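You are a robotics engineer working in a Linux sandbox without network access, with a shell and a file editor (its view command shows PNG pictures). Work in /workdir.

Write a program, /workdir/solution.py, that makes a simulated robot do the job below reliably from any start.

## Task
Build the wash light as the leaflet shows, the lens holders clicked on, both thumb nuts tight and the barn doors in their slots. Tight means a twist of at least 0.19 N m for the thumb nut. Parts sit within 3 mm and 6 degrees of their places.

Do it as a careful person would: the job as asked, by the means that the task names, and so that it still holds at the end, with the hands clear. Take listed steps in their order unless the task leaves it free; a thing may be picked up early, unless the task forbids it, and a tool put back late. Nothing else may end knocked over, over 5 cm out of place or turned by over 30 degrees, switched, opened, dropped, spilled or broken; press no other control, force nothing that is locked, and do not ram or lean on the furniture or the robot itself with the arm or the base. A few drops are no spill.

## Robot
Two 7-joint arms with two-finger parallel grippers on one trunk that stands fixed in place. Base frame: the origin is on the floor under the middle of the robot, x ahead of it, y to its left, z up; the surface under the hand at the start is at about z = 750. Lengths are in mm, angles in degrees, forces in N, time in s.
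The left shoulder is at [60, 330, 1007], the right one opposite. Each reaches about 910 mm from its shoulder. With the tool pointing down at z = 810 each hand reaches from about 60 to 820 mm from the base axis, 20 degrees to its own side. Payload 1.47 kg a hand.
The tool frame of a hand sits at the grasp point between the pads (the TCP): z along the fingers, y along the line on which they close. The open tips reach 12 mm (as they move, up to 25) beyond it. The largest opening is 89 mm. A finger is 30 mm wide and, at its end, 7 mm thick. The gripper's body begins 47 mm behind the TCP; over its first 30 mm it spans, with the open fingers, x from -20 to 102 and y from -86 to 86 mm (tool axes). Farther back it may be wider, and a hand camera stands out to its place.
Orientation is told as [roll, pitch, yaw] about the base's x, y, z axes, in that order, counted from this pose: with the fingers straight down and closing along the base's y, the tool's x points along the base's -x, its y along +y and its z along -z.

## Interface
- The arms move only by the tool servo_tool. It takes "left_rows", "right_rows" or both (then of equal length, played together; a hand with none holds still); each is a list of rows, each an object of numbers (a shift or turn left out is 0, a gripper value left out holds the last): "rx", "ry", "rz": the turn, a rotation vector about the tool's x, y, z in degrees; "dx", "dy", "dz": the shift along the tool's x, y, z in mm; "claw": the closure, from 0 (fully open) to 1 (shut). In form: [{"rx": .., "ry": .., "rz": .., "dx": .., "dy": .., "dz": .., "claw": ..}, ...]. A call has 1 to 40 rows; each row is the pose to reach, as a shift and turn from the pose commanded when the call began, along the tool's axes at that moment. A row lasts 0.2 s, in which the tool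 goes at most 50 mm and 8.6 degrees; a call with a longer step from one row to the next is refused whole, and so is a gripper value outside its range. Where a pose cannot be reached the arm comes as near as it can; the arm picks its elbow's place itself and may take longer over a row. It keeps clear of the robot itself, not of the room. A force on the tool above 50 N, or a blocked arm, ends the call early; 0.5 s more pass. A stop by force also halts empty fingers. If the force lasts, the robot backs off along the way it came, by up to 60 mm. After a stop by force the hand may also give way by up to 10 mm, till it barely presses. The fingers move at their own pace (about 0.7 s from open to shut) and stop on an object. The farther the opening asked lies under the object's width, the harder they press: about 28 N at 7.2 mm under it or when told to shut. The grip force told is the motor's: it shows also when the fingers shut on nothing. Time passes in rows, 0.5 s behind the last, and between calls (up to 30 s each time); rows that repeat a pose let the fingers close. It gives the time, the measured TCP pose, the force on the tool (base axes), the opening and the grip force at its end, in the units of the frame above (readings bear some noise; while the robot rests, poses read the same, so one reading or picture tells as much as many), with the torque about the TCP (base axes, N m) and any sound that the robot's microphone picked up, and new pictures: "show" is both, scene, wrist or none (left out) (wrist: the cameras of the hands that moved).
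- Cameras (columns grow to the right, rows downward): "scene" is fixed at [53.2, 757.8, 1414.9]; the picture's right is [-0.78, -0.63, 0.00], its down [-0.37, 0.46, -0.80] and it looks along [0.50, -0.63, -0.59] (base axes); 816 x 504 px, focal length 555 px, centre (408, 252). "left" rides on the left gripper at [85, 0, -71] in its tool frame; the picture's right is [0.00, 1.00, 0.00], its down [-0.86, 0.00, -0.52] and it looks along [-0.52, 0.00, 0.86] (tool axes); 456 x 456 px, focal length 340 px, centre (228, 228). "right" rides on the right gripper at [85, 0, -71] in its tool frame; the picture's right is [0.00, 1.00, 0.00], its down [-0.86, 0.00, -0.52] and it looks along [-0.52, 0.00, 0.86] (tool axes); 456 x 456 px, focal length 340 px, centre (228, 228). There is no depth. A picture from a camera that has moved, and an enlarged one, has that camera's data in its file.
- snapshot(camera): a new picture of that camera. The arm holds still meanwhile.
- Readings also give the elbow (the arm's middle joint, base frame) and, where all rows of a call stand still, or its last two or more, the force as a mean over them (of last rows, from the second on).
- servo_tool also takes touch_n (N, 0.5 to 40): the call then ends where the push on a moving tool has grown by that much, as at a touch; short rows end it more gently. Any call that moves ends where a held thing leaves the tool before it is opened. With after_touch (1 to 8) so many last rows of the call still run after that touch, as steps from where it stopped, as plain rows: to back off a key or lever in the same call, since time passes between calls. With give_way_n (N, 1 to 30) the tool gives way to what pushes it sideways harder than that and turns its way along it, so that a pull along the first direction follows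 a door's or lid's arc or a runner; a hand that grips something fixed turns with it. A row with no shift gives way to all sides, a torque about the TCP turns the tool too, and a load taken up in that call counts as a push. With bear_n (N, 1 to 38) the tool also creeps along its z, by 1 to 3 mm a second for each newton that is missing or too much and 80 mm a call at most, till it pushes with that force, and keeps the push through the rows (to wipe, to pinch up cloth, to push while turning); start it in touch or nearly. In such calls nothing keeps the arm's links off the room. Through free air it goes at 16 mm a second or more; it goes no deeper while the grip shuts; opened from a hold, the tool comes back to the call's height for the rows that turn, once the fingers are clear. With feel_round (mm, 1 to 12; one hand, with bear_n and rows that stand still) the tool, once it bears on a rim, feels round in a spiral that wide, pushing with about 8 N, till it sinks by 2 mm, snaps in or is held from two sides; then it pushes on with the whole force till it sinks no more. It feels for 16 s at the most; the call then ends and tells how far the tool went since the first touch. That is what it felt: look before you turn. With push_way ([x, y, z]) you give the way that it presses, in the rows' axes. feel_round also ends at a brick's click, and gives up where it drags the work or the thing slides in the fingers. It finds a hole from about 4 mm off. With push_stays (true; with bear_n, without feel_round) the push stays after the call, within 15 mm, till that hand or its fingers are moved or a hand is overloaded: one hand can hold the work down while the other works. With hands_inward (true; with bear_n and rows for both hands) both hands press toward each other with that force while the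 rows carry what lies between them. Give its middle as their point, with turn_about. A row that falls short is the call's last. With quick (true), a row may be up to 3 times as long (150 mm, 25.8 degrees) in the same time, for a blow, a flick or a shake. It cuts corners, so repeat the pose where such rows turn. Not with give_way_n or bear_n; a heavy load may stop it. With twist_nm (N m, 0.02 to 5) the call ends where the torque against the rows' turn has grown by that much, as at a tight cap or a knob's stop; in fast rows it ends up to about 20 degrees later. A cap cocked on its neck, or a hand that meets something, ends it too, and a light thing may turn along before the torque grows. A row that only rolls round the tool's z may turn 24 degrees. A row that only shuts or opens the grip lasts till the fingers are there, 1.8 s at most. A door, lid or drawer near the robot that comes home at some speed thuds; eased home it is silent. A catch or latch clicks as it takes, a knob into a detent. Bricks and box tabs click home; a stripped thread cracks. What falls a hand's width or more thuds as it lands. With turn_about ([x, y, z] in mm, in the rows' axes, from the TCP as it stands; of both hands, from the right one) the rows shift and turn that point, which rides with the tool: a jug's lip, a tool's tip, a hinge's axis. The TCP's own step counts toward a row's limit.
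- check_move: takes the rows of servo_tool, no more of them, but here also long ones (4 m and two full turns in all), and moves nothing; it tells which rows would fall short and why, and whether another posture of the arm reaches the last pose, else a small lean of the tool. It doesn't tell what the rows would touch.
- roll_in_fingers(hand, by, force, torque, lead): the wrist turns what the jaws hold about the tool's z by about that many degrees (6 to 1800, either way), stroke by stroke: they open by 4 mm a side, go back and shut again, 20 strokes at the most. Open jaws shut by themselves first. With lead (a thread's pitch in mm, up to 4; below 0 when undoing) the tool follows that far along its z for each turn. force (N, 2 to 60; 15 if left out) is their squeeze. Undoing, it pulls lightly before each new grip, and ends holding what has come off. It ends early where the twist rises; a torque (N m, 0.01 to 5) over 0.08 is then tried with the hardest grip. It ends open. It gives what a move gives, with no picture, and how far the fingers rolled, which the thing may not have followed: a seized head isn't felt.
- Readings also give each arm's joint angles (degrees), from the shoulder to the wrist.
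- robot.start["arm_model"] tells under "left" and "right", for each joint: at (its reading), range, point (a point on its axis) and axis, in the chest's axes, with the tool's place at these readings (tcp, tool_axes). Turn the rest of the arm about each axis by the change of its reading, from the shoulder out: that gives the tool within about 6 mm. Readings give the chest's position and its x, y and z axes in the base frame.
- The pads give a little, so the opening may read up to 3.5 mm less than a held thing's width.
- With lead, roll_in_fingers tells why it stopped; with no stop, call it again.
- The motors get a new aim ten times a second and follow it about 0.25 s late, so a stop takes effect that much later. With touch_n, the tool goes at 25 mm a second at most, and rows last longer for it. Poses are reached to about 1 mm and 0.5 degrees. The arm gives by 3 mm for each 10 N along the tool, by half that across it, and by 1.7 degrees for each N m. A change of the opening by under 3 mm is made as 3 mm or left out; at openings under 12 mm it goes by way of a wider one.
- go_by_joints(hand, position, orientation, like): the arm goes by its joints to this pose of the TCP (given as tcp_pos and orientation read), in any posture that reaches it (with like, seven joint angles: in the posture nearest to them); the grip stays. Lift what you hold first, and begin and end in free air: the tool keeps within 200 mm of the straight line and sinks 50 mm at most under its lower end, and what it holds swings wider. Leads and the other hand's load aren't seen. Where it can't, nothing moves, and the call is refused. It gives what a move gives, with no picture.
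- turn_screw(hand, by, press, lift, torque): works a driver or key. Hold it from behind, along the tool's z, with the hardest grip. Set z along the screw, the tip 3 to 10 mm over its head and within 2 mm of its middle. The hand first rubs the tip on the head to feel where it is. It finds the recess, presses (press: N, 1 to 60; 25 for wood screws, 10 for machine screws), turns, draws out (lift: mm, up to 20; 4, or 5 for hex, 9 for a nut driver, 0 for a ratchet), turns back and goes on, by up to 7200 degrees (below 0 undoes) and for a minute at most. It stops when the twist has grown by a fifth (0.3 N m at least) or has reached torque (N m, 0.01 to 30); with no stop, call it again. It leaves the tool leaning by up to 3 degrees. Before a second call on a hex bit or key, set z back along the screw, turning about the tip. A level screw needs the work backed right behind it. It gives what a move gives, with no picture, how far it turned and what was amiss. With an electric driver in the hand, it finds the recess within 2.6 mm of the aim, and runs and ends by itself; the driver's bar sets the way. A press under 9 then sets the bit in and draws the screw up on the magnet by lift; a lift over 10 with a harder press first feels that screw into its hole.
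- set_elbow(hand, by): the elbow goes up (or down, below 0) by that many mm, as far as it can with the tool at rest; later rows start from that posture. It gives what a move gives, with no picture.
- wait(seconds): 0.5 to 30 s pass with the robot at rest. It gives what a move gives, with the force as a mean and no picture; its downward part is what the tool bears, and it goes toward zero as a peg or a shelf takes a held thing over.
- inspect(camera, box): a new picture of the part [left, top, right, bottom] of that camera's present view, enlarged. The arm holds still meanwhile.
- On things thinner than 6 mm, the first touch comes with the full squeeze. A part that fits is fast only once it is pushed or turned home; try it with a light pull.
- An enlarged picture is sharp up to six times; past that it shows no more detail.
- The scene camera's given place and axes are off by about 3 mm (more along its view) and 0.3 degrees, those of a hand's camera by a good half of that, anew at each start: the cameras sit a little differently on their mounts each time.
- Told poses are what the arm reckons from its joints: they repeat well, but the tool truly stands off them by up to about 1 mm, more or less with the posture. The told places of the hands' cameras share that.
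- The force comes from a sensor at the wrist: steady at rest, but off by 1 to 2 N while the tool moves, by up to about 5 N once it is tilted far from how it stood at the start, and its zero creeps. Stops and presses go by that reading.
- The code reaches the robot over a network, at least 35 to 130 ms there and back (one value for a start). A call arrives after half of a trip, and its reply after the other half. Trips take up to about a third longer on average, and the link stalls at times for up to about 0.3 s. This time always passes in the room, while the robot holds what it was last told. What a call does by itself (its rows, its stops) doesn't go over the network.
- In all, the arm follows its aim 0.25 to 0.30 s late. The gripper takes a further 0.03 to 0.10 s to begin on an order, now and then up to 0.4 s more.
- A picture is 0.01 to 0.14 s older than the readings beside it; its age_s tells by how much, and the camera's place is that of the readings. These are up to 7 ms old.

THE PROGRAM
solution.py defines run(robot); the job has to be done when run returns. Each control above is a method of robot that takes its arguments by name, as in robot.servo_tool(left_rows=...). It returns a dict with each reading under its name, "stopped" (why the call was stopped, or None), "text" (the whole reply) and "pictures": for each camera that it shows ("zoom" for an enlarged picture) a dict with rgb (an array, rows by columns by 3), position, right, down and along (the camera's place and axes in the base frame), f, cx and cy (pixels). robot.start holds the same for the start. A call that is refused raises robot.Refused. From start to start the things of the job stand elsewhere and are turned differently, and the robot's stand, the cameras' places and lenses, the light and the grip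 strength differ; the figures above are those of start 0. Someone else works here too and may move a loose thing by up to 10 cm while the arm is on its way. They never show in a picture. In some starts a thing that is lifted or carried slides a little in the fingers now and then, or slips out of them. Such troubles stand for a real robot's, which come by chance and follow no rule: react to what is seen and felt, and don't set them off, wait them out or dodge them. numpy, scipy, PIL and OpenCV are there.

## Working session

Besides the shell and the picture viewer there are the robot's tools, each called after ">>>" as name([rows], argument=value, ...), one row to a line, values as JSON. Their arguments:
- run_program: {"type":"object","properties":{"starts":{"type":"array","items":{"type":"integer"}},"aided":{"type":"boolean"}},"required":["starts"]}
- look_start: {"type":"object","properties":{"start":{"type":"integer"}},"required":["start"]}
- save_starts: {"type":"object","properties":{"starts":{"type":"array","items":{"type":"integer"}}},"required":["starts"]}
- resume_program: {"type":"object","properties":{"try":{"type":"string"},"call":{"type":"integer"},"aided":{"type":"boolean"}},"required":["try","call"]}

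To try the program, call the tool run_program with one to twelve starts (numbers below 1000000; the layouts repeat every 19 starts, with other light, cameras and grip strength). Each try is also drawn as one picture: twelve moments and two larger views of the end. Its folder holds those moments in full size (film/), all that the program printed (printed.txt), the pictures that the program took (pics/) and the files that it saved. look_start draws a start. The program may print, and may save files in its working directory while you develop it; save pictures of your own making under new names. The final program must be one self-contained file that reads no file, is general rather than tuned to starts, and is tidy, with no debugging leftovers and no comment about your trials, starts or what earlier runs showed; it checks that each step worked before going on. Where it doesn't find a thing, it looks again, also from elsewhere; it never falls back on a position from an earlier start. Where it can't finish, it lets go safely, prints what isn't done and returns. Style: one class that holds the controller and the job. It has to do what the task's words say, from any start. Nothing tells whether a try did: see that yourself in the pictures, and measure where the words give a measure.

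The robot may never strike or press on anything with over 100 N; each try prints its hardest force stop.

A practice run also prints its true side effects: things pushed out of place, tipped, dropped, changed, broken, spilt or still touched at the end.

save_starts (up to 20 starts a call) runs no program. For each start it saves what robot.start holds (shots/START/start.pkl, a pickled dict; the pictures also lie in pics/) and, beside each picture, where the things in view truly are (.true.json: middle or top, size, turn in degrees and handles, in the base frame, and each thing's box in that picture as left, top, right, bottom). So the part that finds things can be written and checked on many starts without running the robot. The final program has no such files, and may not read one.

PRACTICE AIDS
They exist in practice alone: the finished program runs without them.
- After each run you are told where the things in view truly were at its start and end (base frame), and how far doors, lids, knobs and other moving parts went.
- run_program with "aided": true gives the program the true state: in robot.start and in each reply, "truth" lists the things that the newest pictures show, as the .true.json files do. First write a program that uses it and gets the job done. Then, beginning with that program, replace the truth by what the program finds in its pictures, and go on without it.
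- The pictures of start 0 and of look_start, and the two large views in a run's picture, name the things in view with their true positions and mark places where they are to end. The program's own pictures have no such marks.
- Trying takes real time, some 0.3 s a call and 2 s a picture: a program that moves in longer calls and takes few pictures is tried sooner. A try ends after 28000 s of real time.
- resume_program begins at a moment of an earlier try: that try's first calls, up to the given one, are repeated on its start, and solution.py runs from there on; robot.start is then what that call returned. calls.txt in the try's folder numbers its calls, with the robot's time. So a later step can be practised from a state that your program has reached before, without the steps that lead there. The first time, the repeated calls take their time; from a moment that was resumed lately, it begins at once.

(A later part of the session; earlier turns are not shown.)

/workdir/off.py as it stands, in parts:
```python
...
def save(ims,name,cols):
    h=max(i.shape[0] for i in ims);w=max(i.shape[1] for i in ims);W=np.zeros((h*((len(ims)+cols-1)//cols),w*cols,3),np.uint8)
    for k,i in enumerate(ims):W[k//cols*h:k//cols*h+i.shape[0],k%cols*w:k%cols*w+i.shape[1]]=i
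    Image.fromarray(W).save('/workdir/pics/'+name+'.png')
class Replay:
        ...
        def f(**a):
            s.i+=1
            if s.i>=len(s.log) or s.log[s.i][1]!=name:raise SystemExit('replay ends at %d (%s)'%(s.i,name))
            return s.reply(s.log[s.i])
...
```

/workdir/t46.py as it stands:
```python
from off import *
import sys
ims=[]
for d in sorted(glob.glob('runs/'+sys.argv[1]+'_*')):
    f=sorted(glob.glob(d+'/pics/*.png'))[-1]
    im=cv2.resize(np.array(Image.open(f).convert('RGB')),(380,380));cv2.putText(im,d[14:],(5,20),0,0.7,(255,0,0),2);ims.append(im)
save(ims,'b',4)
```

View /workdir/pics/b.png

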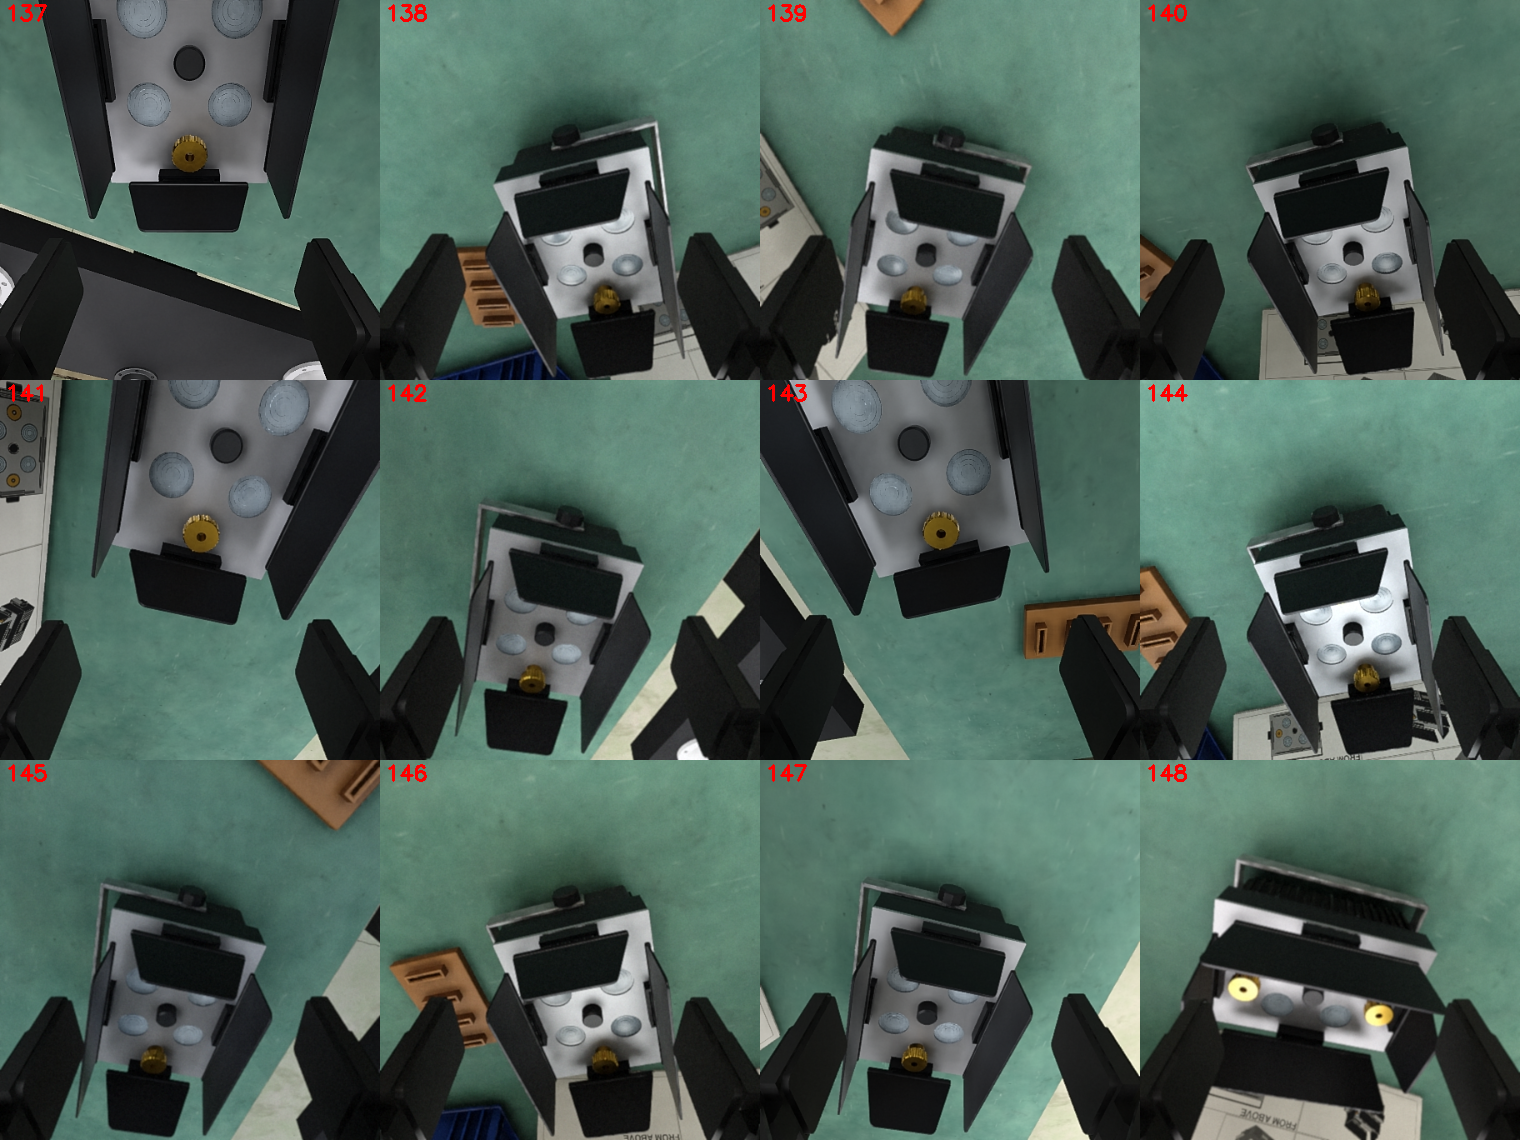

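>>> run_program(starts=[149,150,151,152,153,154,155,156,157,158,159,160])

```text
start 149: the program ran to its end; ended at 1095 s after 355 calls; force stops 0; side effects: none; picture: runs/038_start149/film.png
truly, at the start (base frame, mm): wash light housing middle [428.0, -40.0, 800.0], turned 88.0 degrees; frosted lens middle [404.0, -232.0, 758.0], turned 59.0 degrees; frosted lens middle [343.0, -207.0, 758.0], turned -99.0 degrees; frosted lens middle [586.0, -184.0, 758.0], turned -114.0 degrees; frosted lens middle [558.0, -67.0, 758.0], turned 179.0 degrees; front cover middle [588.0, 309.0, 774.0], turned -114.0 degrees; cover spacer middle [343.0, 149.0, 765.0], turned 119.0 degrees; cover spacer middle [583.0, 51.0, 765.0], turned 15.0 degrees; long barn door middle [582.0, -376.0, 800.0], turned -85.0 degrees; long barn door middle [542.0, -380.0, 800.0], turned -85.0 degrees; short barn door middle [501.0, -383.0, 800.0], turned -85.0 degrees; short barn door middle [461.0, -387.0, 800.0], turned -85.0 degrees; lens holder middle [309.0, 65.0, 760.0], turned 28.0 degrees; lens holder middle [270.0, -125.0, 760.0], turned 80.0 degrees; lens holder middle [420.0, 239.0, 760.0], turned 79.0 degrees; lens holder middle [354.0, 218.0, 760.0], turned -49.0 degrees
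truly, at the end (base frame, mm): wash light housing middle [428.0, -40.0, 800.0], turned 88.0 degrees; frosted lens middle [469.0, -12.0, 827.0], turned -19.0 degrees; frosted lens middle [409.0, -68.0, 827.0], turned -41.0 degrees; frosted lens middle [411.0, -10.0, 827.0], turned 169.0 degrees; frosted lens middle [467.0, -70.0, 827.0], turned -122.0 degrees; front cover middle [440.0, -40.0, 829.0], turned -92.0 degrees; long barn door middle [382.0, -39.0, 875.0], turned 88.0 degrees; long barn door middle [498.0, -42.0, 875.0], turned 88.0 degrees; short barn door middle [443.0, 46.0, 875.0], turned 178.0 degrees; short barn door middle [437.0, -126.0, 875.0], turned 178.0 degrees; thumb nut middle [441.0, 20.0, 849.0], turned -118.0 degrees; thumb nut middle [437.0, -100.0, 849.0], turned -88.0 degrees
The wash light is built.

start 150: the program ran to its end; ended at 1207 s after 398 calls; force stops 0; side effects: none; picture: runs/038_start150/film.png
truly, at the start (base frame, mm): wash light housing middle [456.0, 72.0, 800.0], turned -95.0 degrees; frosted lens middle [577.0, -112.0, 758.0], turned -107.0 degrees; frosted lens middle [491.0, -118.0, 758.0], turned -46.0 degrees; frosted lens middle [609.0, 166.0, 758.0], turned -172.0 degrees; frosted lens middle [490.0, -270.0, 758.0], turned 140.0 degrees; front cover middle [573.0, 364.0, 774.0], turned -4.0 degrees; cover spacer middle [346.0, -9.0, 765.0], turned -107.0 degrees; cover spacer middle [602.0, 241.0, 765.0], turned 5.0 degrees; long barn door middle [717.0, -197.0, 800.0], turned -90.0 degrees; long barn door middle [677.0, -196.0, 800.0], turned -90.0 degrees; short barn door middle [636.0, -196.0, 800.0], turned -90.0 degrees; short barn door middle [596.0, -195.0, 800.0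], turned -90.0 degrees; lens holder middle [322.0, 189.0, 760.0], turned 133.0 degrees; lens holder middle [410.0, 221.0, 760.0], turned -180.0 degrees; lens holder middle [662.0, 226.0, 760.0], turned -11.0 degrees; lens holder middle [353.0, 431.0, 760.0], turned -139.0 degrees
truly, at the end (base frame, mm): wash light housing middle [456.0, 72.0, 800.0], turned -95.0 degrees; frosted lens middle [477.0, 100.0, 827.0], turned -52.0 degrees; frosted lens middle [472.0, 41.0, 827.0], turned -111.0 degrees; frosted lens middle [414.0, 47.0, 827.0], turned 123.0 degrees; frosted lens middle [419.0, 105.0, 827.0], turned 106.0 degrees; front cover middle [445.0, 73.0, 829.0], turned 84.0 degrees; long barn door middle [503.0, 67.0, 875.0], turned -96.0 degrees; long barn door middle [387.0, 79.0, 875.0], turned -95.0 degrees; short barn door middle [455.0, 159.0, 875.0], turned 174.0 degrees; short barn door middle [437.0, -13.0, 875.0], turned 174.0 degrees; thumb nut middle [451.0, 133.0, 849.0], turned 60.0 degrees; thumb nut middle [440.0, 13.0, 849.0], turned -159.0 degrees
Trying again: it does not go in.
Trying again: it does not go in.
The wash light is built.

start 151: the program ran to its end; ended at 1063 s after 349 calls; force stops 0; side effects: none; picture: runs/038_start151/film.png
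truly, at the start (base frame, mm): wash light housing middle [465.0, -92.0, 800.0], turned -11.0 degrees; frosted lens middle [365.0, 38.0, 758.0], turned 8.0 degrees; frosted lens middle [232.0, -361.0, 758.0], turned 150.0 degrees; frosted lens middle [427.0, -308.0, 758.0], turned 91.0 degrees; frosted lens middle [295.0, 28.0, 758.0], turned 140.0 degrees; front cover middle [523.0, 350.0, 774.0], turned -165.0 degrees; cover spacer middle [538.0, 59.0, 765.0], turned -15.0 degrees; cover spacer middle [338.0, 208.0, 765.0], turned -101.0 degrees; long barn door middle [615.0, -304.0, 800.0], turned -95.0 degrees; long barn door middle [576.0, -301.0, 800.0], turned -95.0 degrees; short barn door middle [534.0, -297.0, 800.0], turned -95.0 degrees; short barn door middle [495.0, -293.0, 800.0], turned -95.0 degrees; lens holder middle [221.0, 55.0, 760.0], turned 118.0 degrees; lens holder middle [412.0, 191.0, 760.0], turned 120.0 degrees; lens holder middle [555.0, 172.0, 760.0], turned 70.0 degrees; lens holder middle [617.0, 130.0, 760.0], turned 7.0 degrees
truly, at the end (base frame, mm): wash light housing middle [465.0, -91.0, 800.0], turned -11.0 degrees; frosted lens middle [486.0, -136.0, 827.0], turned 132.0 degrees; frosted lens middle [439.0, -68.0, 827.0], turned 124.0 degrees; frosted lens middle [496.0, -79.0, 827.0], turned 156.0 degrees; frosted lens middle [429.0, -125.0, 827.0], turned 83.0 degrees; front cover middle [463.0, -102.0, 829.0], turned 169.0 degrees; long barn door middle [474.0, -45.0, 875.0], turned -11.0 degrees; long barn door middle [452.0, -159.0, 875.0], turned 169.0 degrees; short barn door middle [548.0, -119.0, 875.0], turned 79.0 degrees; short barn door middle [379.0, -85.0, 875.0], turned 78.0 degrees; thumb nut middle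 [404.0, -91.0, 849.0], turned -141.0 degrees; thumb nut middle [522.0, -113.0, 849.0], turned -18.0 degrees; door holder middle [555.0, -299.0, 763.0], turned -95.0 degrees
The wash light is built.

start 152: the program ran to its end; ended at 1195 s after 401 calls; force stops 0; side effects: none; picture: runs/038_start152/film.png
truly, at the start (base frame, mm): wash light housing middle [483.0, 92.0, 800.0], turned -85.0 degrees; frosted lens middle [355.0, 81.0, 758.0], turned -22.0 degrees; frosted lens middle [397.0, -218.0, 758.0], turned 162.0 degrees; frosted lens middle [670.0, 53.0, 758.0], turned 176.0 degrees; frosted lens middle [454.0, -59.0, 758.0], turned -159.0 degrees; front cover middle [601.0, 320.0, 774.0], turned 94.0 degrees; cover spacer middle [429.0, -125.0, 765.0], turned -96.0 degrees; cover spacer middle [376.0, -158.0, 765.0], turned -136.0 degrees; long barn door middle [685.0, -186.0, 800.0], turned -68.0 degrees; long barn door middle [648.0, -202.0, 800.0], turned -68.0 degrees; short barn door middle [610.0, -217.0, 800.0], turned -68.0 degrees; short barn door middle [573.0, -232.0, 800.0], turned -68.0 degrees; lens holder middle [719.0, 335.0, 760.0], turned -72.0 degrees; lens holder middle [498.0, 466.0, 760.0], turned -122.0 degrees; lens holder middle [394.0, 269.0, 760.0], turned 105.0 degrees; lens holder middle [383.0, 430.0, 760.0], turned -67.0 degrees
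truly, at the end (base frame, mm): wash light housing middle [483.0, 93.0, 800.0], turned -85.0 degrees; frosted lens middle [445.0, 60.0, 827.0], turned -76.0 degrees; frosted lens middle [498.0, 123.0, 827.0], turned 137.0 degrees; frosted lens middle [504.0, 66.0, 827.0], turned 1.0 degrees; frosted lens middle [440.0, 118.0, 827.0], turned -64.0 degrees; front cover middle [472.0, 91.0, 829.0], turned -85.0 degrees; long barn door middle [530.0, 97.0, 875.0], turned -85.0 degrees; long barn door middle [415.0, 87.0, 875.0], turned 95.0 degrees; short barn door middle [480.0, 6.0, 875.0], turned -175.0 degrees; short barn door middle [466.0, 177.0, 875.0], turned -175.0 degrees; thumb nut middle [478.0, 32.0, 849.0], turned 87.0 degrees; thumb nut middle [467.0, 151.0, 849.0], turned -71.0 degrees
Trying again: it slipped out of the fingers.
Trying again: it slipped out of the fingers.
The wash light is built.

start 153: the program ran to its end; ended at 1074 s after 353 calls; force stops 0; side effects: none; picture: runs/038_start153/film.png
truly, at the start (base frame, mm): wash light housing middle [421.0, 57.0, 800.0], turned -87.0 degrees; frosted lens middle [244.0, -38.0, 758.0], turned 17.0 degrees; frosted lens middle [267.0, -203.0, 758.0], turned -45.0 degrees; frosted lens middle [466.0, -87.0, 758.0], turned 100.0 degrees; frosted lens middle [351.0, -91.0, 758.0], turned 133.0 degrees; front cover middle [561.0, 381.0, 774.0], turned 1.0 degrees; cover spacer middle [323.0, 196.0, 765.0], turned -83.0 degrees; cover spacer middle [489.0, 226.0, 765.0], turned -146.0 degrees; long barn door middle [567.0, -247.0, 800.0], turned -93.0 degrees; long barn door middle [527.0, -245.0, 800.0], turned -93.0 degrees; short barn door middle [486.0, -243.0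, 800.0], turned -93.0 degrees; short barn door middle [446.0, -240.0, 800.0], turned -93.0 degrees; lens holder middle [253.0, 87.0, 760.0], turned 163.0 degrees; lens holder middle [396.0, 314.0, 760.0], turned -171.0 degrees; lens holder middle [260.0, 303.0, 760.0], turned -57.0 degrees; lens holder middle [568.0, 106.0, 760.0], turned -85.0 degrees
truly, at the end (base frame, mm): wash light housing middle [421.0, 57.0, 800.0], turned -87.0 degrees; frosted lens middle [440.0, 29.0, 827.0], turned 4.0 degrees; frosted lens middle [438.0, 87.0, 827.0], turned -41.0 degrees; frosted lens middle [380.0, 84.0, 827.0], turned 87.0 degrees; frosted lens middle [383.0, 27.0, 827.0], turned -134.0 degrees; front cover middle [410.0, 57.0, 829.0], turned 92.0 degrees; long barn door middle [468.0, 59.0, 875.0], turned -88.0 degrees; long barn door middle [354.0, 55.0, 875.0], turned -88.0 degrees; short barn door middle [413.0, -30.0, 875.0], turned -178.0 degrees; thumb nut middle [407.0, 116.0, 849.0], turned -83.0 degrees; thumb nut middle [413.0, -3.0, 849.0], turned 154.0 degrees; door holder middle [506.0, -244.0, 763.0], turned -93.0 degrees
The wash light is built.

start 154: the program ran to its end; ended at 1120 s after 356 calls; force stops 0; side effects: none; picture: runs/038_start154/film.png
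truly, at the start (base frame, mm): wash light housing middle [630.0, 64.0, 800.0], turned -88.0 degrees; frosted lens middle [452.0, -243.0, 758.0], turned 155.0 degrees; frosted lens middle [489.0, -150.0, 758.0], turned -162.0 degrees; frosted lens middle [433.0, -63.0, 758.0], turned 176.0 degrees; frosted lens middle [593.0, -98.0, 758.0], turned -30.0 degrees; front cover middle [743.0, 336.0, 774.0], turned -87.0 degrees; cover spacer middle [812.0, 81.0, 765.0], turned -29.0 degrees; cover spacer middle [681.0, -107.0, 765.0], turned -36.0 degrees; long barn door middle [677.0, -243.0, 800.0], turned -77.0 degrees; long barn door middle [638.0, -253.0, 800.0], turned -77.0 degrees; short barn door middle [597.0, -262.0, 800.0], turned -77.0 degrees; short barn door middle [558.0, -271.0, 800.0], turned -77.0 degrees; lens holder middle [514.0, 245.0, 760.0], turned -119.0 degrees; lens holder middle [477.0, 117.0, 760.0], turned 17.0 degrees; lens holder middle [434.0, 192.0, 760.0], turned 88.0 degrees; lens holder middle [565.0, 424.0, 760.0], turned 57.0 degrees
truly, at the end (base frame, mm): wash light housing middle [629.0, 64.0, 800.0], turned -88.0 degrees; frosted lens middle [588.0, 92.0, 827.0], turned 36.0 degrees; frosted lens middle [646.0, 94.0, 827.0], turned 64.0 degrees; frosted lens middle [648.0, 35.0, 827.0], turned 28.0 degrees; frosted lens middle [590.0, 34.0, 827.0], turned 167.0 degrees; front cover middle [618.0, 64.0, 829.0], turned -89.0 degrees; long barn door middle [560.0, 63.0, 875.0], turned 91.0 degrees; long barn door middle [676.0, 65.0, 875.0], turned -90.0 degrees; short barn door middle [620.0, -22.0, 875.0], turned -179.0 degrees; short barn door middle [616.0, 150.0, 875.0], turned -179.0 degrees; thumb nut middle [616.0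, 124.0, 849.0], turned -134.0 degrees
The wash light is built.

start 155: the program ran to its end; ended at 1261 s after 418 calls; force stops 0; side effects: none; picture: runs/038_start155/film.png
truly, at the start (base frame, mm): wash light housing middle [561.0, 84.0, 800.0], turned -93.0 degrees; frosted lens middle [494.0, -88.0, 758.0], turned 164.0 degrees; frosted lens middle [350.0, -127.0, 758.0], turned 79.0 degrees; frosted lens middle [599.0, -97.0, 758.0], turned -132.0 degrees; frosted lens middle [728.0, -32.0, 758.0], turned -175.0 degrees; front cover middle [661.0, 417.0, 774.0], turned -115.0 degrees; cover spacer middle [450.0, 38.0, 765.0], turned 162.0 degrees; cover spacer middle [489.0, 353.0, 765.0], turned 174.0 degrees; long barn door middle [643.0, -249.0, 800.0], turned -110.0 degrees; long barn door middle [606.0, -235.0, 800.0], turned -110.0 degrees; short barn door middle [567.0, -221.0, 800.0], turned -110.0 degrees; short barn door middle [529.0, -208.0, 800.0], turned -110.0 degrees; lens holder middle [549.0, 251.0, 760.0], turned -156.0 degrees; lens holder middle [470.0, 269.0, 760.0], turned -11.0 degrees; lens holder middle [686.0, 123.0, 760.0], turned -133.0 degrees; lens holder middle [687.0, 188.0, 760.0], turned 152.0 degrees
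truly, at the end (base frame, mm): wash light housing middle [559.0, 85.0, 800.0], turned -92.0 degrees; frosted lens middle [579.0, 113.0, 827.0], turned 12.0 degrees; frosted lens middle [576.0, 55.0, 827.0], turned -163.0 degrees; frosted lens middle [519.0, 57.0, 827.0], turned 106.0 degrees; frosted lens middle [521.0, 115.0, 827.0], turned 93.0 degrees; front cover middle [549.0, 86.0, 829.0], turned -92.0 degrees; long barn door middle [491.0, 88.0, 875.0], turned -93.0 degrees; long barn door middle [609.0, 84.0, 875.0], turned -92.0 degrees; short barn door middle [545.0, -1.0, 875.0], turned 178.0 degrees; short barn door middle [553.0, 172.0, 875.0], turned 177.0 degrees; thumb nut middle [546.0, 25.0, 849.0], turned -59.0 degrees; thumb nut middle [551.0, 145.0, 849.0], turned 77.0 degrees; door holder middle [586.0, -228.0, 763.0], turned -110.0 degrees
Trying again: it slipped out of the fingers.
Trying again: it slipped out of the fingers.
Trying again: it slipped out of the fingers.
The wash light is built.

start 156: the program ran to its end; ended at 1414 s after 464 calls; force stops 0; side effects: none; picture: runs/038_start156/film.png
truly, at the start (base frame, mm): wash light housing middle [493.0, 179.0, 800.0], turned 26.0 degrees; frosted lens middle [420.0, -91.0, 758.0], turned -97.0 degrees; frosted lens middle [355.0, -178.0, 758.0], turned -174.0 degrees; frosted lens middle [297.0, -273.0, 758.0], turned -154.0 degrees; frosted lens middle [418.0, -26.0, 758.0], turned 92.0 degrees; front cover middle [604.0, 430.0, 774.0], turned 35.0 degrees; cover spacer middle [367.0, -76.0, 765.0], turned -94.0 degrees; cover spacer middle [350.0, 425.0, 765.0], turned -69.0 degrees; long barn door middle [613.0, -192.0, 800.0], turned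 -86.0 degrees; long barn door middle [573.0, -195.0, 800.0], turned -86.0 degrees; short barn door middle [532.0, -197.0, 800.0], turned -86.0 degrees; short barn door middle [492.0, -200.0, 800.0], turned -86.0 degrees; lens holder middle [276.0, 48.0, 760.0], turned 9.0 degrees; lens holder middle [296.0, 227.0, 760.0], turned 15.0 degrees; lens holder middle [311.0, 294.0, 760.0], turned -130.0 degrees; thumb nut middle [308.0, -12.0, 760.0], turned -144.0 degrees
truly, at the end (base frame, mm): wash light housing middle [493.0, 180.0, 800.0], turned 26.0 degrees; front cover middle [498.0, 170.0, 829.0], turned -155.0 degrees; long barn door middle [523.0, 118.0, 875.0], turned 26.0 degrees; long barn door middle [474.0, 223.0, 875.0], turned -154.0 degrees; short barn door middle [576.0, 208.0, 875.0], turned -65.0 degrees; short barn door middle [421.0, 133.0, 875.0], turned -64.0 degrees; door holder middle [552.0, -196.0, 763.0], turned -86.0 degrees
Trying again: it slipped out of the fingers.
Trying again: it does not go in.
Trying again: it does not go in.
Trying again: it slipped out of the fingers.
The wash light is built.

start 157: the program ran to its end; ended at 1089 s after 356 calls; force stops 0; side effects: none; picture: runs/038_start157/film.png
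truly, at the start (base frame, mm): wash light housing middle [673.0, -137.0, 800.0], turned -15.0 degrees; frosted lens middle [570.0, -285.0, 758.0], turned 35.0 degrees; frosted lens middle [447.0, -242.0, 758.0], turned 32.0 degrees; frosted lens middle [530.0, 96.0, 758.0], turned 158.0 degrees; frosted lens middle [493.0, -407.0, 758.0], turned 93.0 degrees; front cover middle [734.0, 256.0, 774.0], turned -88.0 degrees; cover spacer middle [483.0, 146.0, 765.0], turned -129.0 degrees; cover spacer middle [530.0, -4.0, 765.0], turned -138.0 degrees; long barn door middle [787.0, -371.0, 800.0], turned -117.0 degrees; long barn door middle [752.0, -353.0, 800.0], turned -117.0 degrees; short barn door middle [715.0, -334.0, 800.0], turned -117.0 degrees; short barn door middle [679.0, -316.0, 800.0], turned -117.0 degrees; lens holder middle [544.0, 207.0, 760.0], turned -59.0 degrees; lens holder middle [475.0, -117.0, 760.0], turned 52.0 degrees; lens holder middle [770.0, 53.0, 760.0], turned 155.0 degrees; lens holder middle [624.0, 10.0, 760.0], turned -37.0 degrees
truly, at the end (base frame, mm): wash light housing middle [673.0, -138.0, 800.0], turned -15.0 degrees; frosted lens middle [635.0, -169.0, 827.0], turned 141.0 degrees; frosted lens middle [691.0, -183.0, 827.0], turned -178.0 degrees; frosted lens middle [649.0, -113.0, 827.0], turned 98.0 degrees; frosted lens middle [705.0, -128.0, 827.0], turned -72.0 degrees; front cover middle [670.0, -148.0, 829.0], turned 165.0 degrees; long barn door middle [656.0, -204.0, 875.0], turned 166.0 degrees; long barn door middle [685.0, -92.0, 875.0], turned 165.0 degrees; short barn door middle [587.0, -126.0, 875.0], turned 75.0 degrees; short barn door middle [753.0, -169.0, 875.0], turned -104.0 degrees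; thumb nut middle [728.0, -163.0, 849.0], turned -34.0 degrees; thumb nut middle [612.0, -133.0, 849.0], turned 10.0 degrees
The wash light is built.

start 158: the program ran to its end; ended at 1051 s after 347 calls; force stops 0; side effects: none; picture: runs/038_start158/film.png
truly, at the start (base frame, mm): wash light housing middle [638.0, 39.0, 800.0], turned 60.0 degrees; frosted lens middle [456.0, 59.0, 758.0], turned -66.0 degrees; frosted lens middle [437.0, -47.0, 758.0], turned -169.0 degrees; frosted lens middle [525.0, 270.0, 758.0], turned -135.0 degrees; frosted lens middle [386.0, -163.0, 758.0], turned -13.0 degrees; front cover middle [778.0, 404.0, 774.0], turned 78.0 degrees; cover spacer middle [474.0, 400.0, 765.0], turned -179.0 degrees; cover spacer middle [577.0, 271.0, 765.0], turned -84.0 degrees; long barn door middle [633.0, -195.0, 800.0], turned -62.0 degrees; long barn door middle [598.0, -214.0, 800.0], turned -62.0 degrees; short barn door middle [562.0, -234.0, 800.0], turned -62.0 degrees; short barn door middle [527.0, -253.0, 800.0], turned -62.0 degrees; lens holder middle [637.0, 211.0, 760.0], turned 56.0 degrees; lens holder middle [378.0, 53.0, 760.0], turned 111.0 degrees; lens holder middle [726.0, 239.0, 760.0], turned 60.0 degrees; lens holder middle [376.0, 274.0, 760.0], turned -38.0 degrees
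truly, at the end (base frame, mm): wash light housing middle [638.0, 40.0, 800.0], turned 61.0 degrees; frosted lens middle [687.0, 45.0, 827.0], turned -95.0 degrees; frosted lens middle [608.0, 23.0, 827.0], turned 102.0 degrees; frosted lens middle [636.0, 74.0, 827.0], turned -134.0 degrees; frosted lens middle [658.0, -5.0, 827.0], turned 138.0 degrees; front cover middle [647.0, 34.0, 829.0], turned 61.0 degrees; long barn door middle [596.0, 62.0, 875.0], turned 61.0 degrees; long barn door middle [698.0, 6.0, 875.0], turned -119.0 degrees; short barn door middle [606.0, -41.0, 875.0], turned 151.0 degrees; short barn door middle [690.0, 109.0, 875.0], turned -29.0 degrees; thumb nut middle [677.0, 86.0, 849.0], turned -62.0 degrees; door holder middle [579.0, -224.0, 763.0], turned -62.0 degrees
The wash light is built.

start 159: the program ran to its end; ended at 1238 s after 409 calls; force stops 0; side effects: none; picture: runs/038_start159/film.png
truly, at the start (base frame, mm): wash light housing middle [575.0, 154.0, 800.0], turned -178.0 degrees; frosted lens middle [350.0, 170.0, 758.0], turned -95.0 degrees; frosted lens middle [347.0, -200.0, 758.0], turned -120.0 degrees; frosted lens middle [425.0, -66.0, 758.0], turned -36.0 degrees; frosted lens middle [466.0, -250.0, 758.0], turned -55.0 degrees; front cover middle [515.0, 490.0, 774.0], turned -114.0 degrees; cover spacer middle [352.0, 440.0, 765.0], turned -107.0 degrees; cover spacer middle [378.0, 61.0, 765.0], turned -140.0 degrees; long barn door middle [653.0, -134.0, 800.0], turned -73.0 degrees; long barn door middle [614.0, -146.0, 800.0], turned -73.0 degrees; short barn door middle [575.0, -158.0, 800.0], turned -73.0 degrees; short barn door middle [537.0, -169.0, 800.0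], turned -73.0 degrees; lens holder middle [340.0, 382.0, 760.0], turned 33.0 degrees; lens holder middle [589.0, 323.0, 760.0], turned -90.0 degrees; lens holder middle [394.0, 255.0, 760.0], turned 159.0 degrees; lens holder middle [424.0, 182.0, 760.0], turned -60.0 degrees
truly, at the end (base frame, mm): wash light housing middle [575.0, 154.0, 800.0], turned -179.0 degrees; frosted lens middle [603.0, 194.0, 827.0], turned -124.0 degrees; frosted lens middle [604.0, 137.0, 827.0], turned 31.0 degrees; frosted lens middle [545.0, 193.0, 827.0], turned -79.0 degrees; frosted lens middle [546.0, 136.0, 827.0], turned 57.0 degrees; front cover middle [575.0, 165.0, 829.0], turned -179.0 degrees; long barn door middle [576.0, 107.0, 875.0], turned -179.0 degrees; long barn door middle [574.0, 223.0, 875.0], turned 0.0 degrees; short barn door middle [489.0, 164.0, 875.0], turned 91.0 degrees; short barn door middle [661.0, 166.0, 875.0], turned -89.0 degrees; thumb nut middle [515.0, 164.0, 849.0], turned 32.0 degrees; thumb nut middle [635.0, 166.0, 849.0], turned -23.0 degrees; door holder middle [592.0, -152.0, 763.0], turned -73.0 degrees
Trying again: it slipped out of the fingers.
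Trying again: it slipped out of the fingers.
The wash light is built.

start 160: the program ran to its end; ended at 1153 s after 370 calls; force stops 0; side effects: none; picture: runs/038_start160/film.png
truly, at the start (base frame, mm): wash light housing middle [565.0, -62.0, 800.0], turned 90.0 degrees; frosted lens middle [442.0, -364.0, 758.0], turned -148.0 degrees; frosted lens middle [460.0, -206.0, 758.0], turned -101.0 degrees; frosted lens middle [309.0, 110.0, 758.0], turned -156.0 degrees; frosted lens middle [372.0, -121.0, 758.0], turned 176.0 degrees; front cover middle [592.0, 280.0, 774.0], turned 104.0 degrees; cover spacer middle [328.0, -28.0, 765.0], turned -44.0 degrees; cover spacer middle [409.0, -52.0, 765.0], turned -5.0 degrees; long barn door middle [639.0, -291.0, 800.0], turned -89.0 degrees; long barn door middle [599.0, -291.0, 800.0], turned -89.0 degrees; short barn door middle [557.0, -292.0, 800.0], turned -89.0 degrees; short barn door middle [517.0, -293.0, 800.0], turned -89.0 degrees; lens holder middle [269.0, 242.0, 760.0], turned -45.0 degrees; lens holder middle [439.0, 273.0, 760.0], turned -90.0 degrees; lens holder middle [563.0, 98.0, 760.0], turned -70.0 degrees; lens holder middle [425.0, 147.0, 760.0], turned 28.0 degrees
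truly, at the end (base frame, mm): wash light housing middle [565.0, -61.0, 800.0], turned 91.0 degrees; frosted lens middle [547.0, -33.0, 827.0], turned -131.0 degrees; frosted lens middle [604.0, -32.0, 827.0], turned 34.0 degrees; frosted lens middle [605.0, -90.0, 827.0], turned -156.0 degrees; frosted lens middle [547.0, -90.0, 827.0], turned 86.0 degrees; front cover middle [576.0, -62.0, 829.0], turned 90.0 degrees; long barn door middle [518.0, -61.0, 875.0], turned -90.0 degrees; long barn door middle [634.0, -62.0, 875.0], turned 90.0 degrees; short barn door middle [576.0, 25.0, 875.0], turned 180.0 degrees; short barn door middle [576.0, -148.0, 875.0], turned 180.0 degrees; thumb nut middle [576.0, -121.0, 849.0], turned 169.0 degrees; thumb nut middle [575.0, -1.0, 849.0], turned -150.0 degrees
Trying again: it is not where it was.
The wash light is built.
```

```bash
cd /workdir && python3 t46.py 038
```

```text
(no output)
```

View /workdir/pics/b.png

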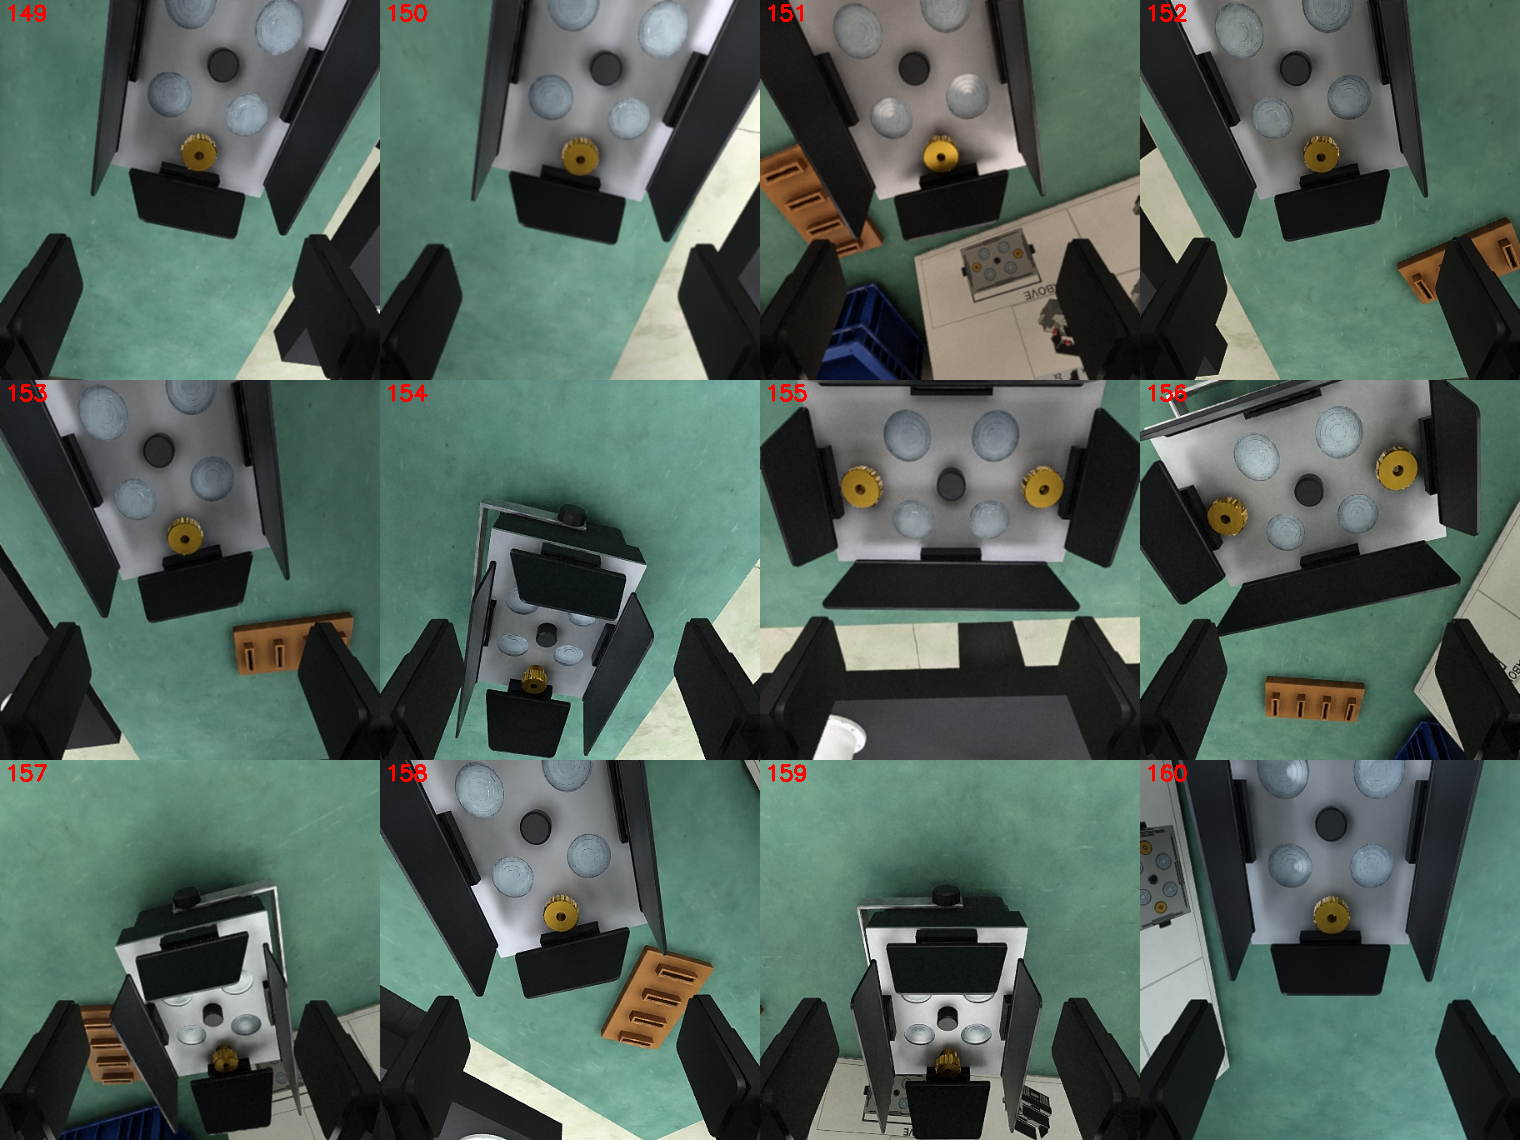

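View /workdir/runs/038_start156/film.png

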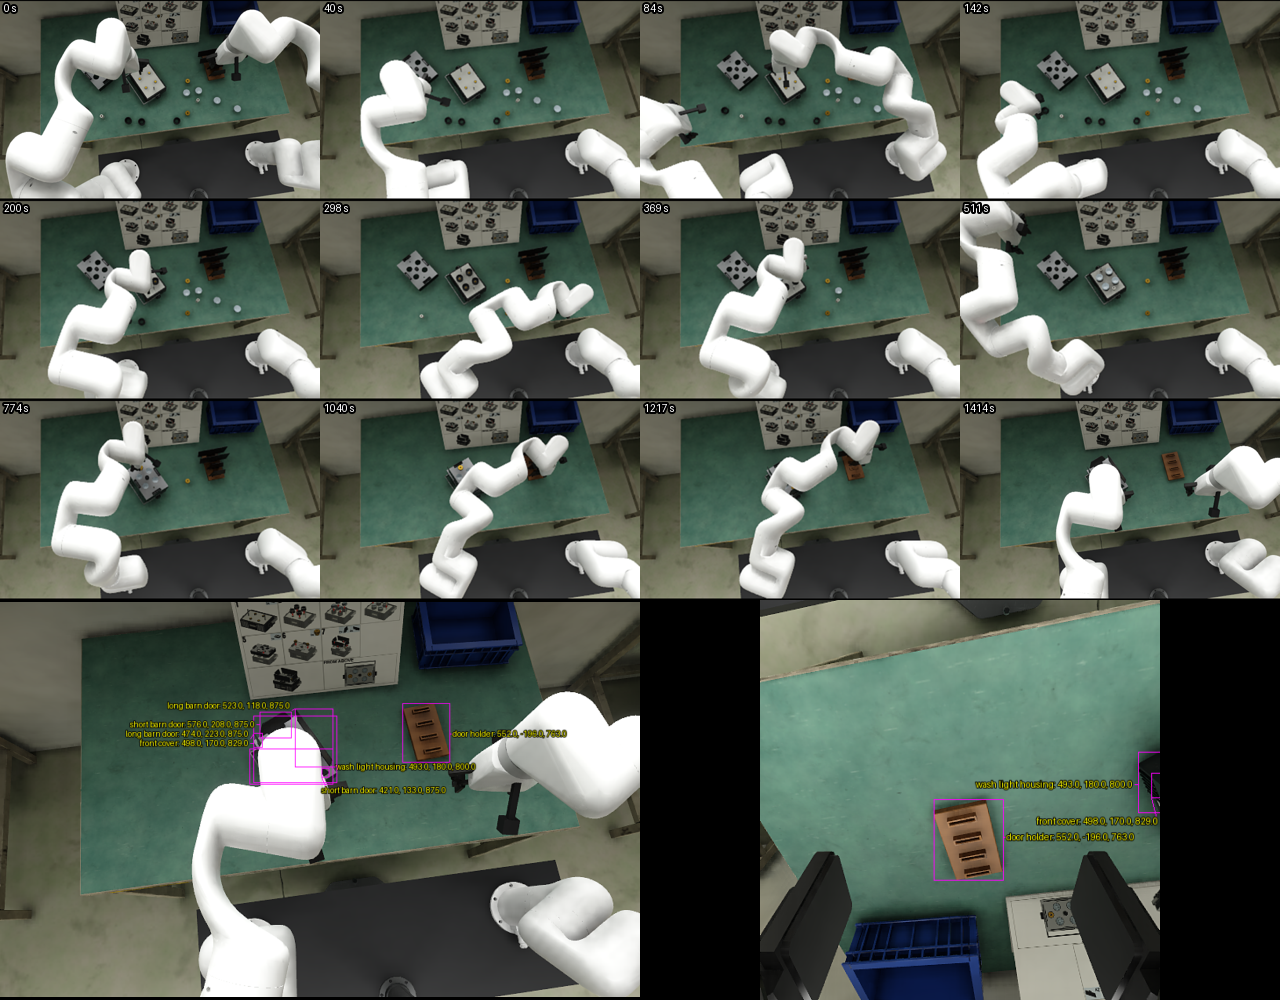

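View /workdir/runs/038_start153/film.png

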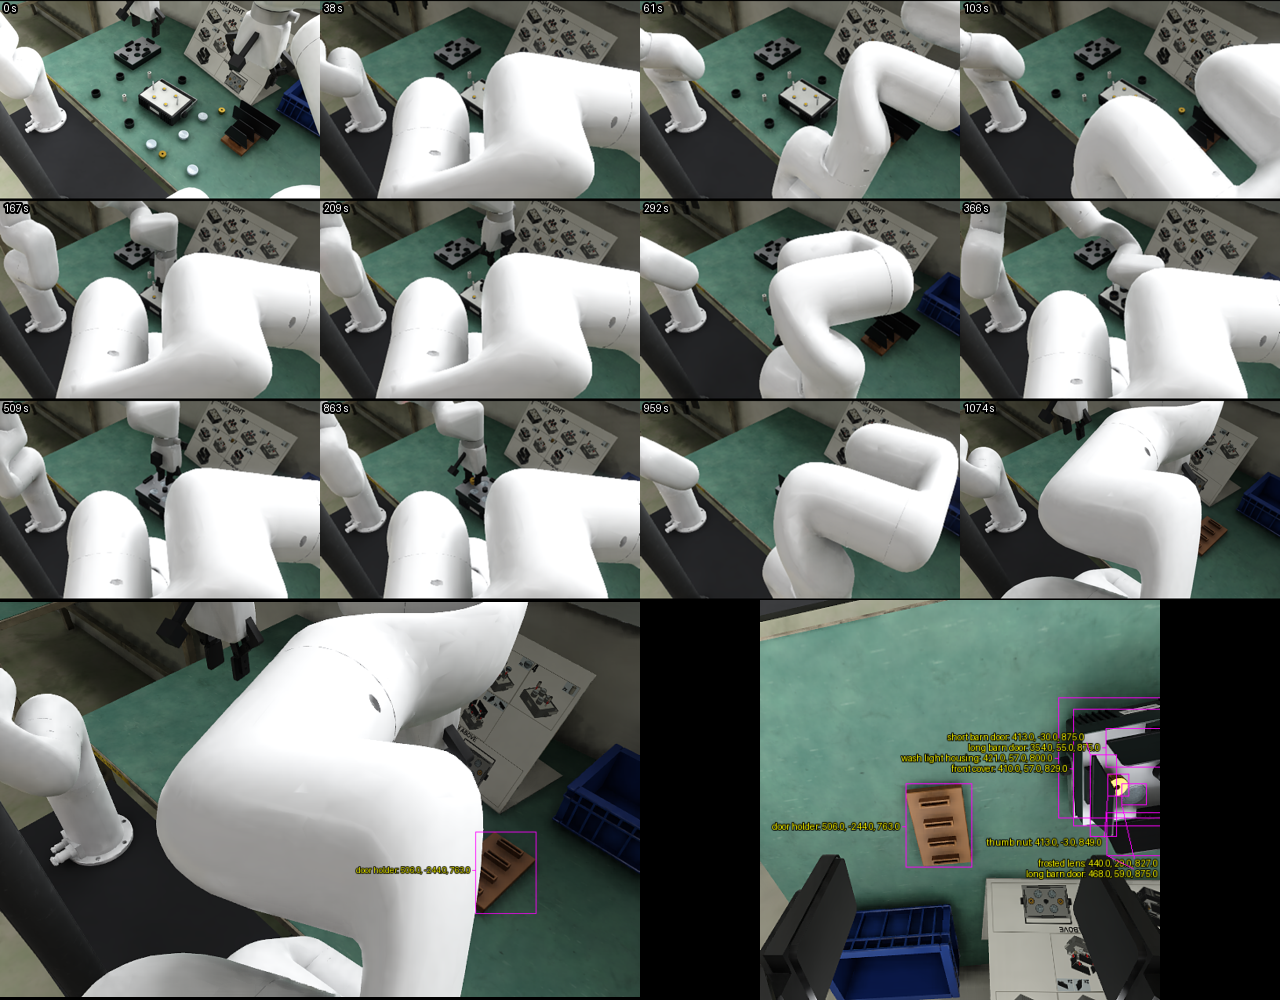

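```bash
cd /workdir && python3 - <<'EOF'
from off import *
fs=sorted(glob.glob('runs/038_start153/pics/*.png'),key=lambda f:int(f.split('/')[-1].split('_')[0]))[-12:]
save([cv2.resize(np.array(Image.open(f).convert('RGB')),(380,380)) for f in fs],'a',4)
EOF
md5sum solution.py final_v036.py runs/038_start160/solution.py; grep -nE "DEV|open\(|pickle|truth|traceback|print\(" solution.py; awk 'length>120' solution.py | wc -l; sed -n 1,22p solution.py; for d in runs/03[678]_*; do echo $d slips $(grep -c slipped $d/printed.txt) notin $(grep -c "does not go in" $d/printed.txt) moved $(grep -c "not where" $d/printed.txt); done | grep -v "slips 0 notin 0 moved 0"
```

```text
aeaf3f9daa29d1dea082f85064a66d31  solution.py
aeaf3f9daa29d1dea082f85064a66d31  final_v036.py
aeaf3f9daa29d1dea082f85064a66d31  runs/038_start160/solution.py
1935:                print(f"Trying again: {setback}.")
1962:        print("Not done: " + ", ".join(undone) if undone else "The wash light is built.")
0
"""Build the wash light: lens holders, lenses, spacers, cover, thumb nuts, barn doors.

Every part is found in the hand cameras' pictures and measured by fitting the outline of a
small model to the edges in them. A part in the fingers and the place it goes to are measured
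in the same picture, and the last millimetres are made by touch.

Lengths are mm, angles degrees, poses 4 x 4 matrices in the base frame. A part's own frame
has its origin under the middle of its foot.
"""
import collections
import contextlib
import functools
import itertools
from types import SimpleNamespace

import cv2
import numpy as np
from scipy import ndimage
from scipy.spatial.transform import Rotation


# ---------------------------------------------------------------- poses and pictures
runs/037_start140 slips 3 notin 0 moved 1
runs/037_start141 slips 0 notin 0 moved 1
runs/037_start142 slips 0 notin 1 moved 0
runs/037_start146 slips 0 notin 0 moved 1
runs/037_start147 slips 0 notin 0 moved 1
runs/037_start148 slips 1 notin 0 moved 0
runs/038_start150 slips 0 notin 2 moved 0
runs/038_start152 slips 2 notin 0 moved 0
runs/038_start155 slips 3 notin 0 moved 0
runs/038_start156 slips 2 notin 2 moved 0
runs/038_start159 slips 2 notin 0 moved 0
runs/038_start160 slips 0 notin 0 moved 1
```

View /workdir/pics/a.png

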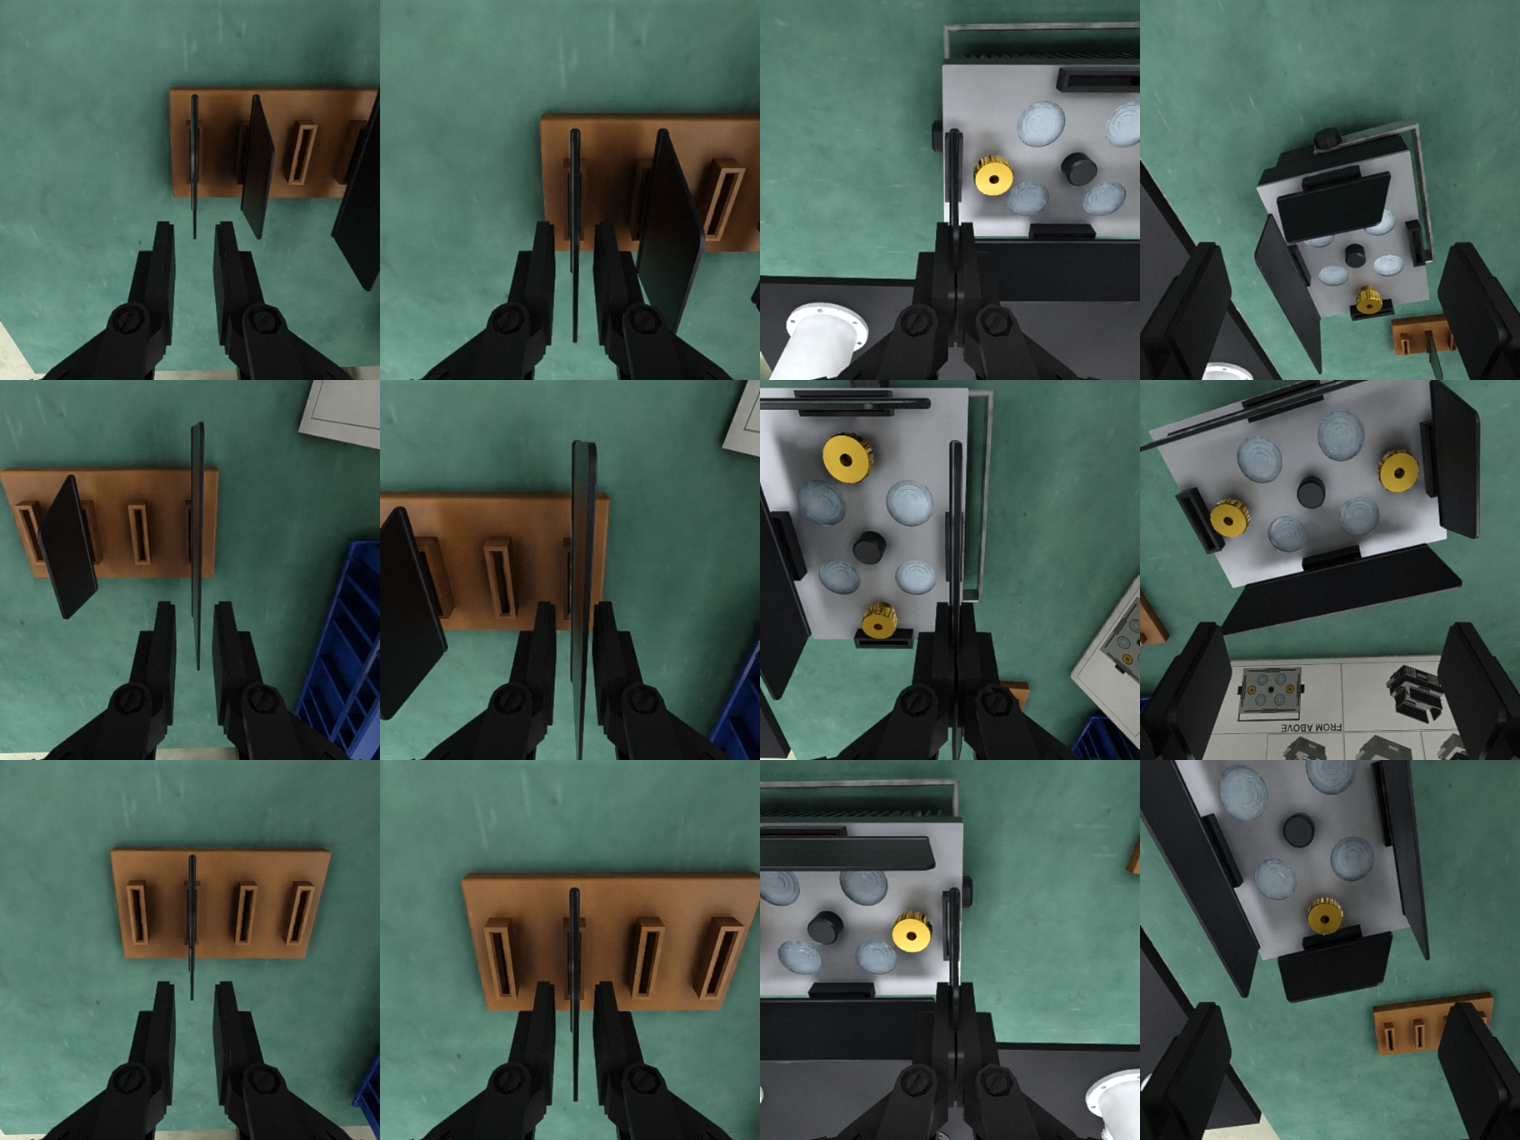

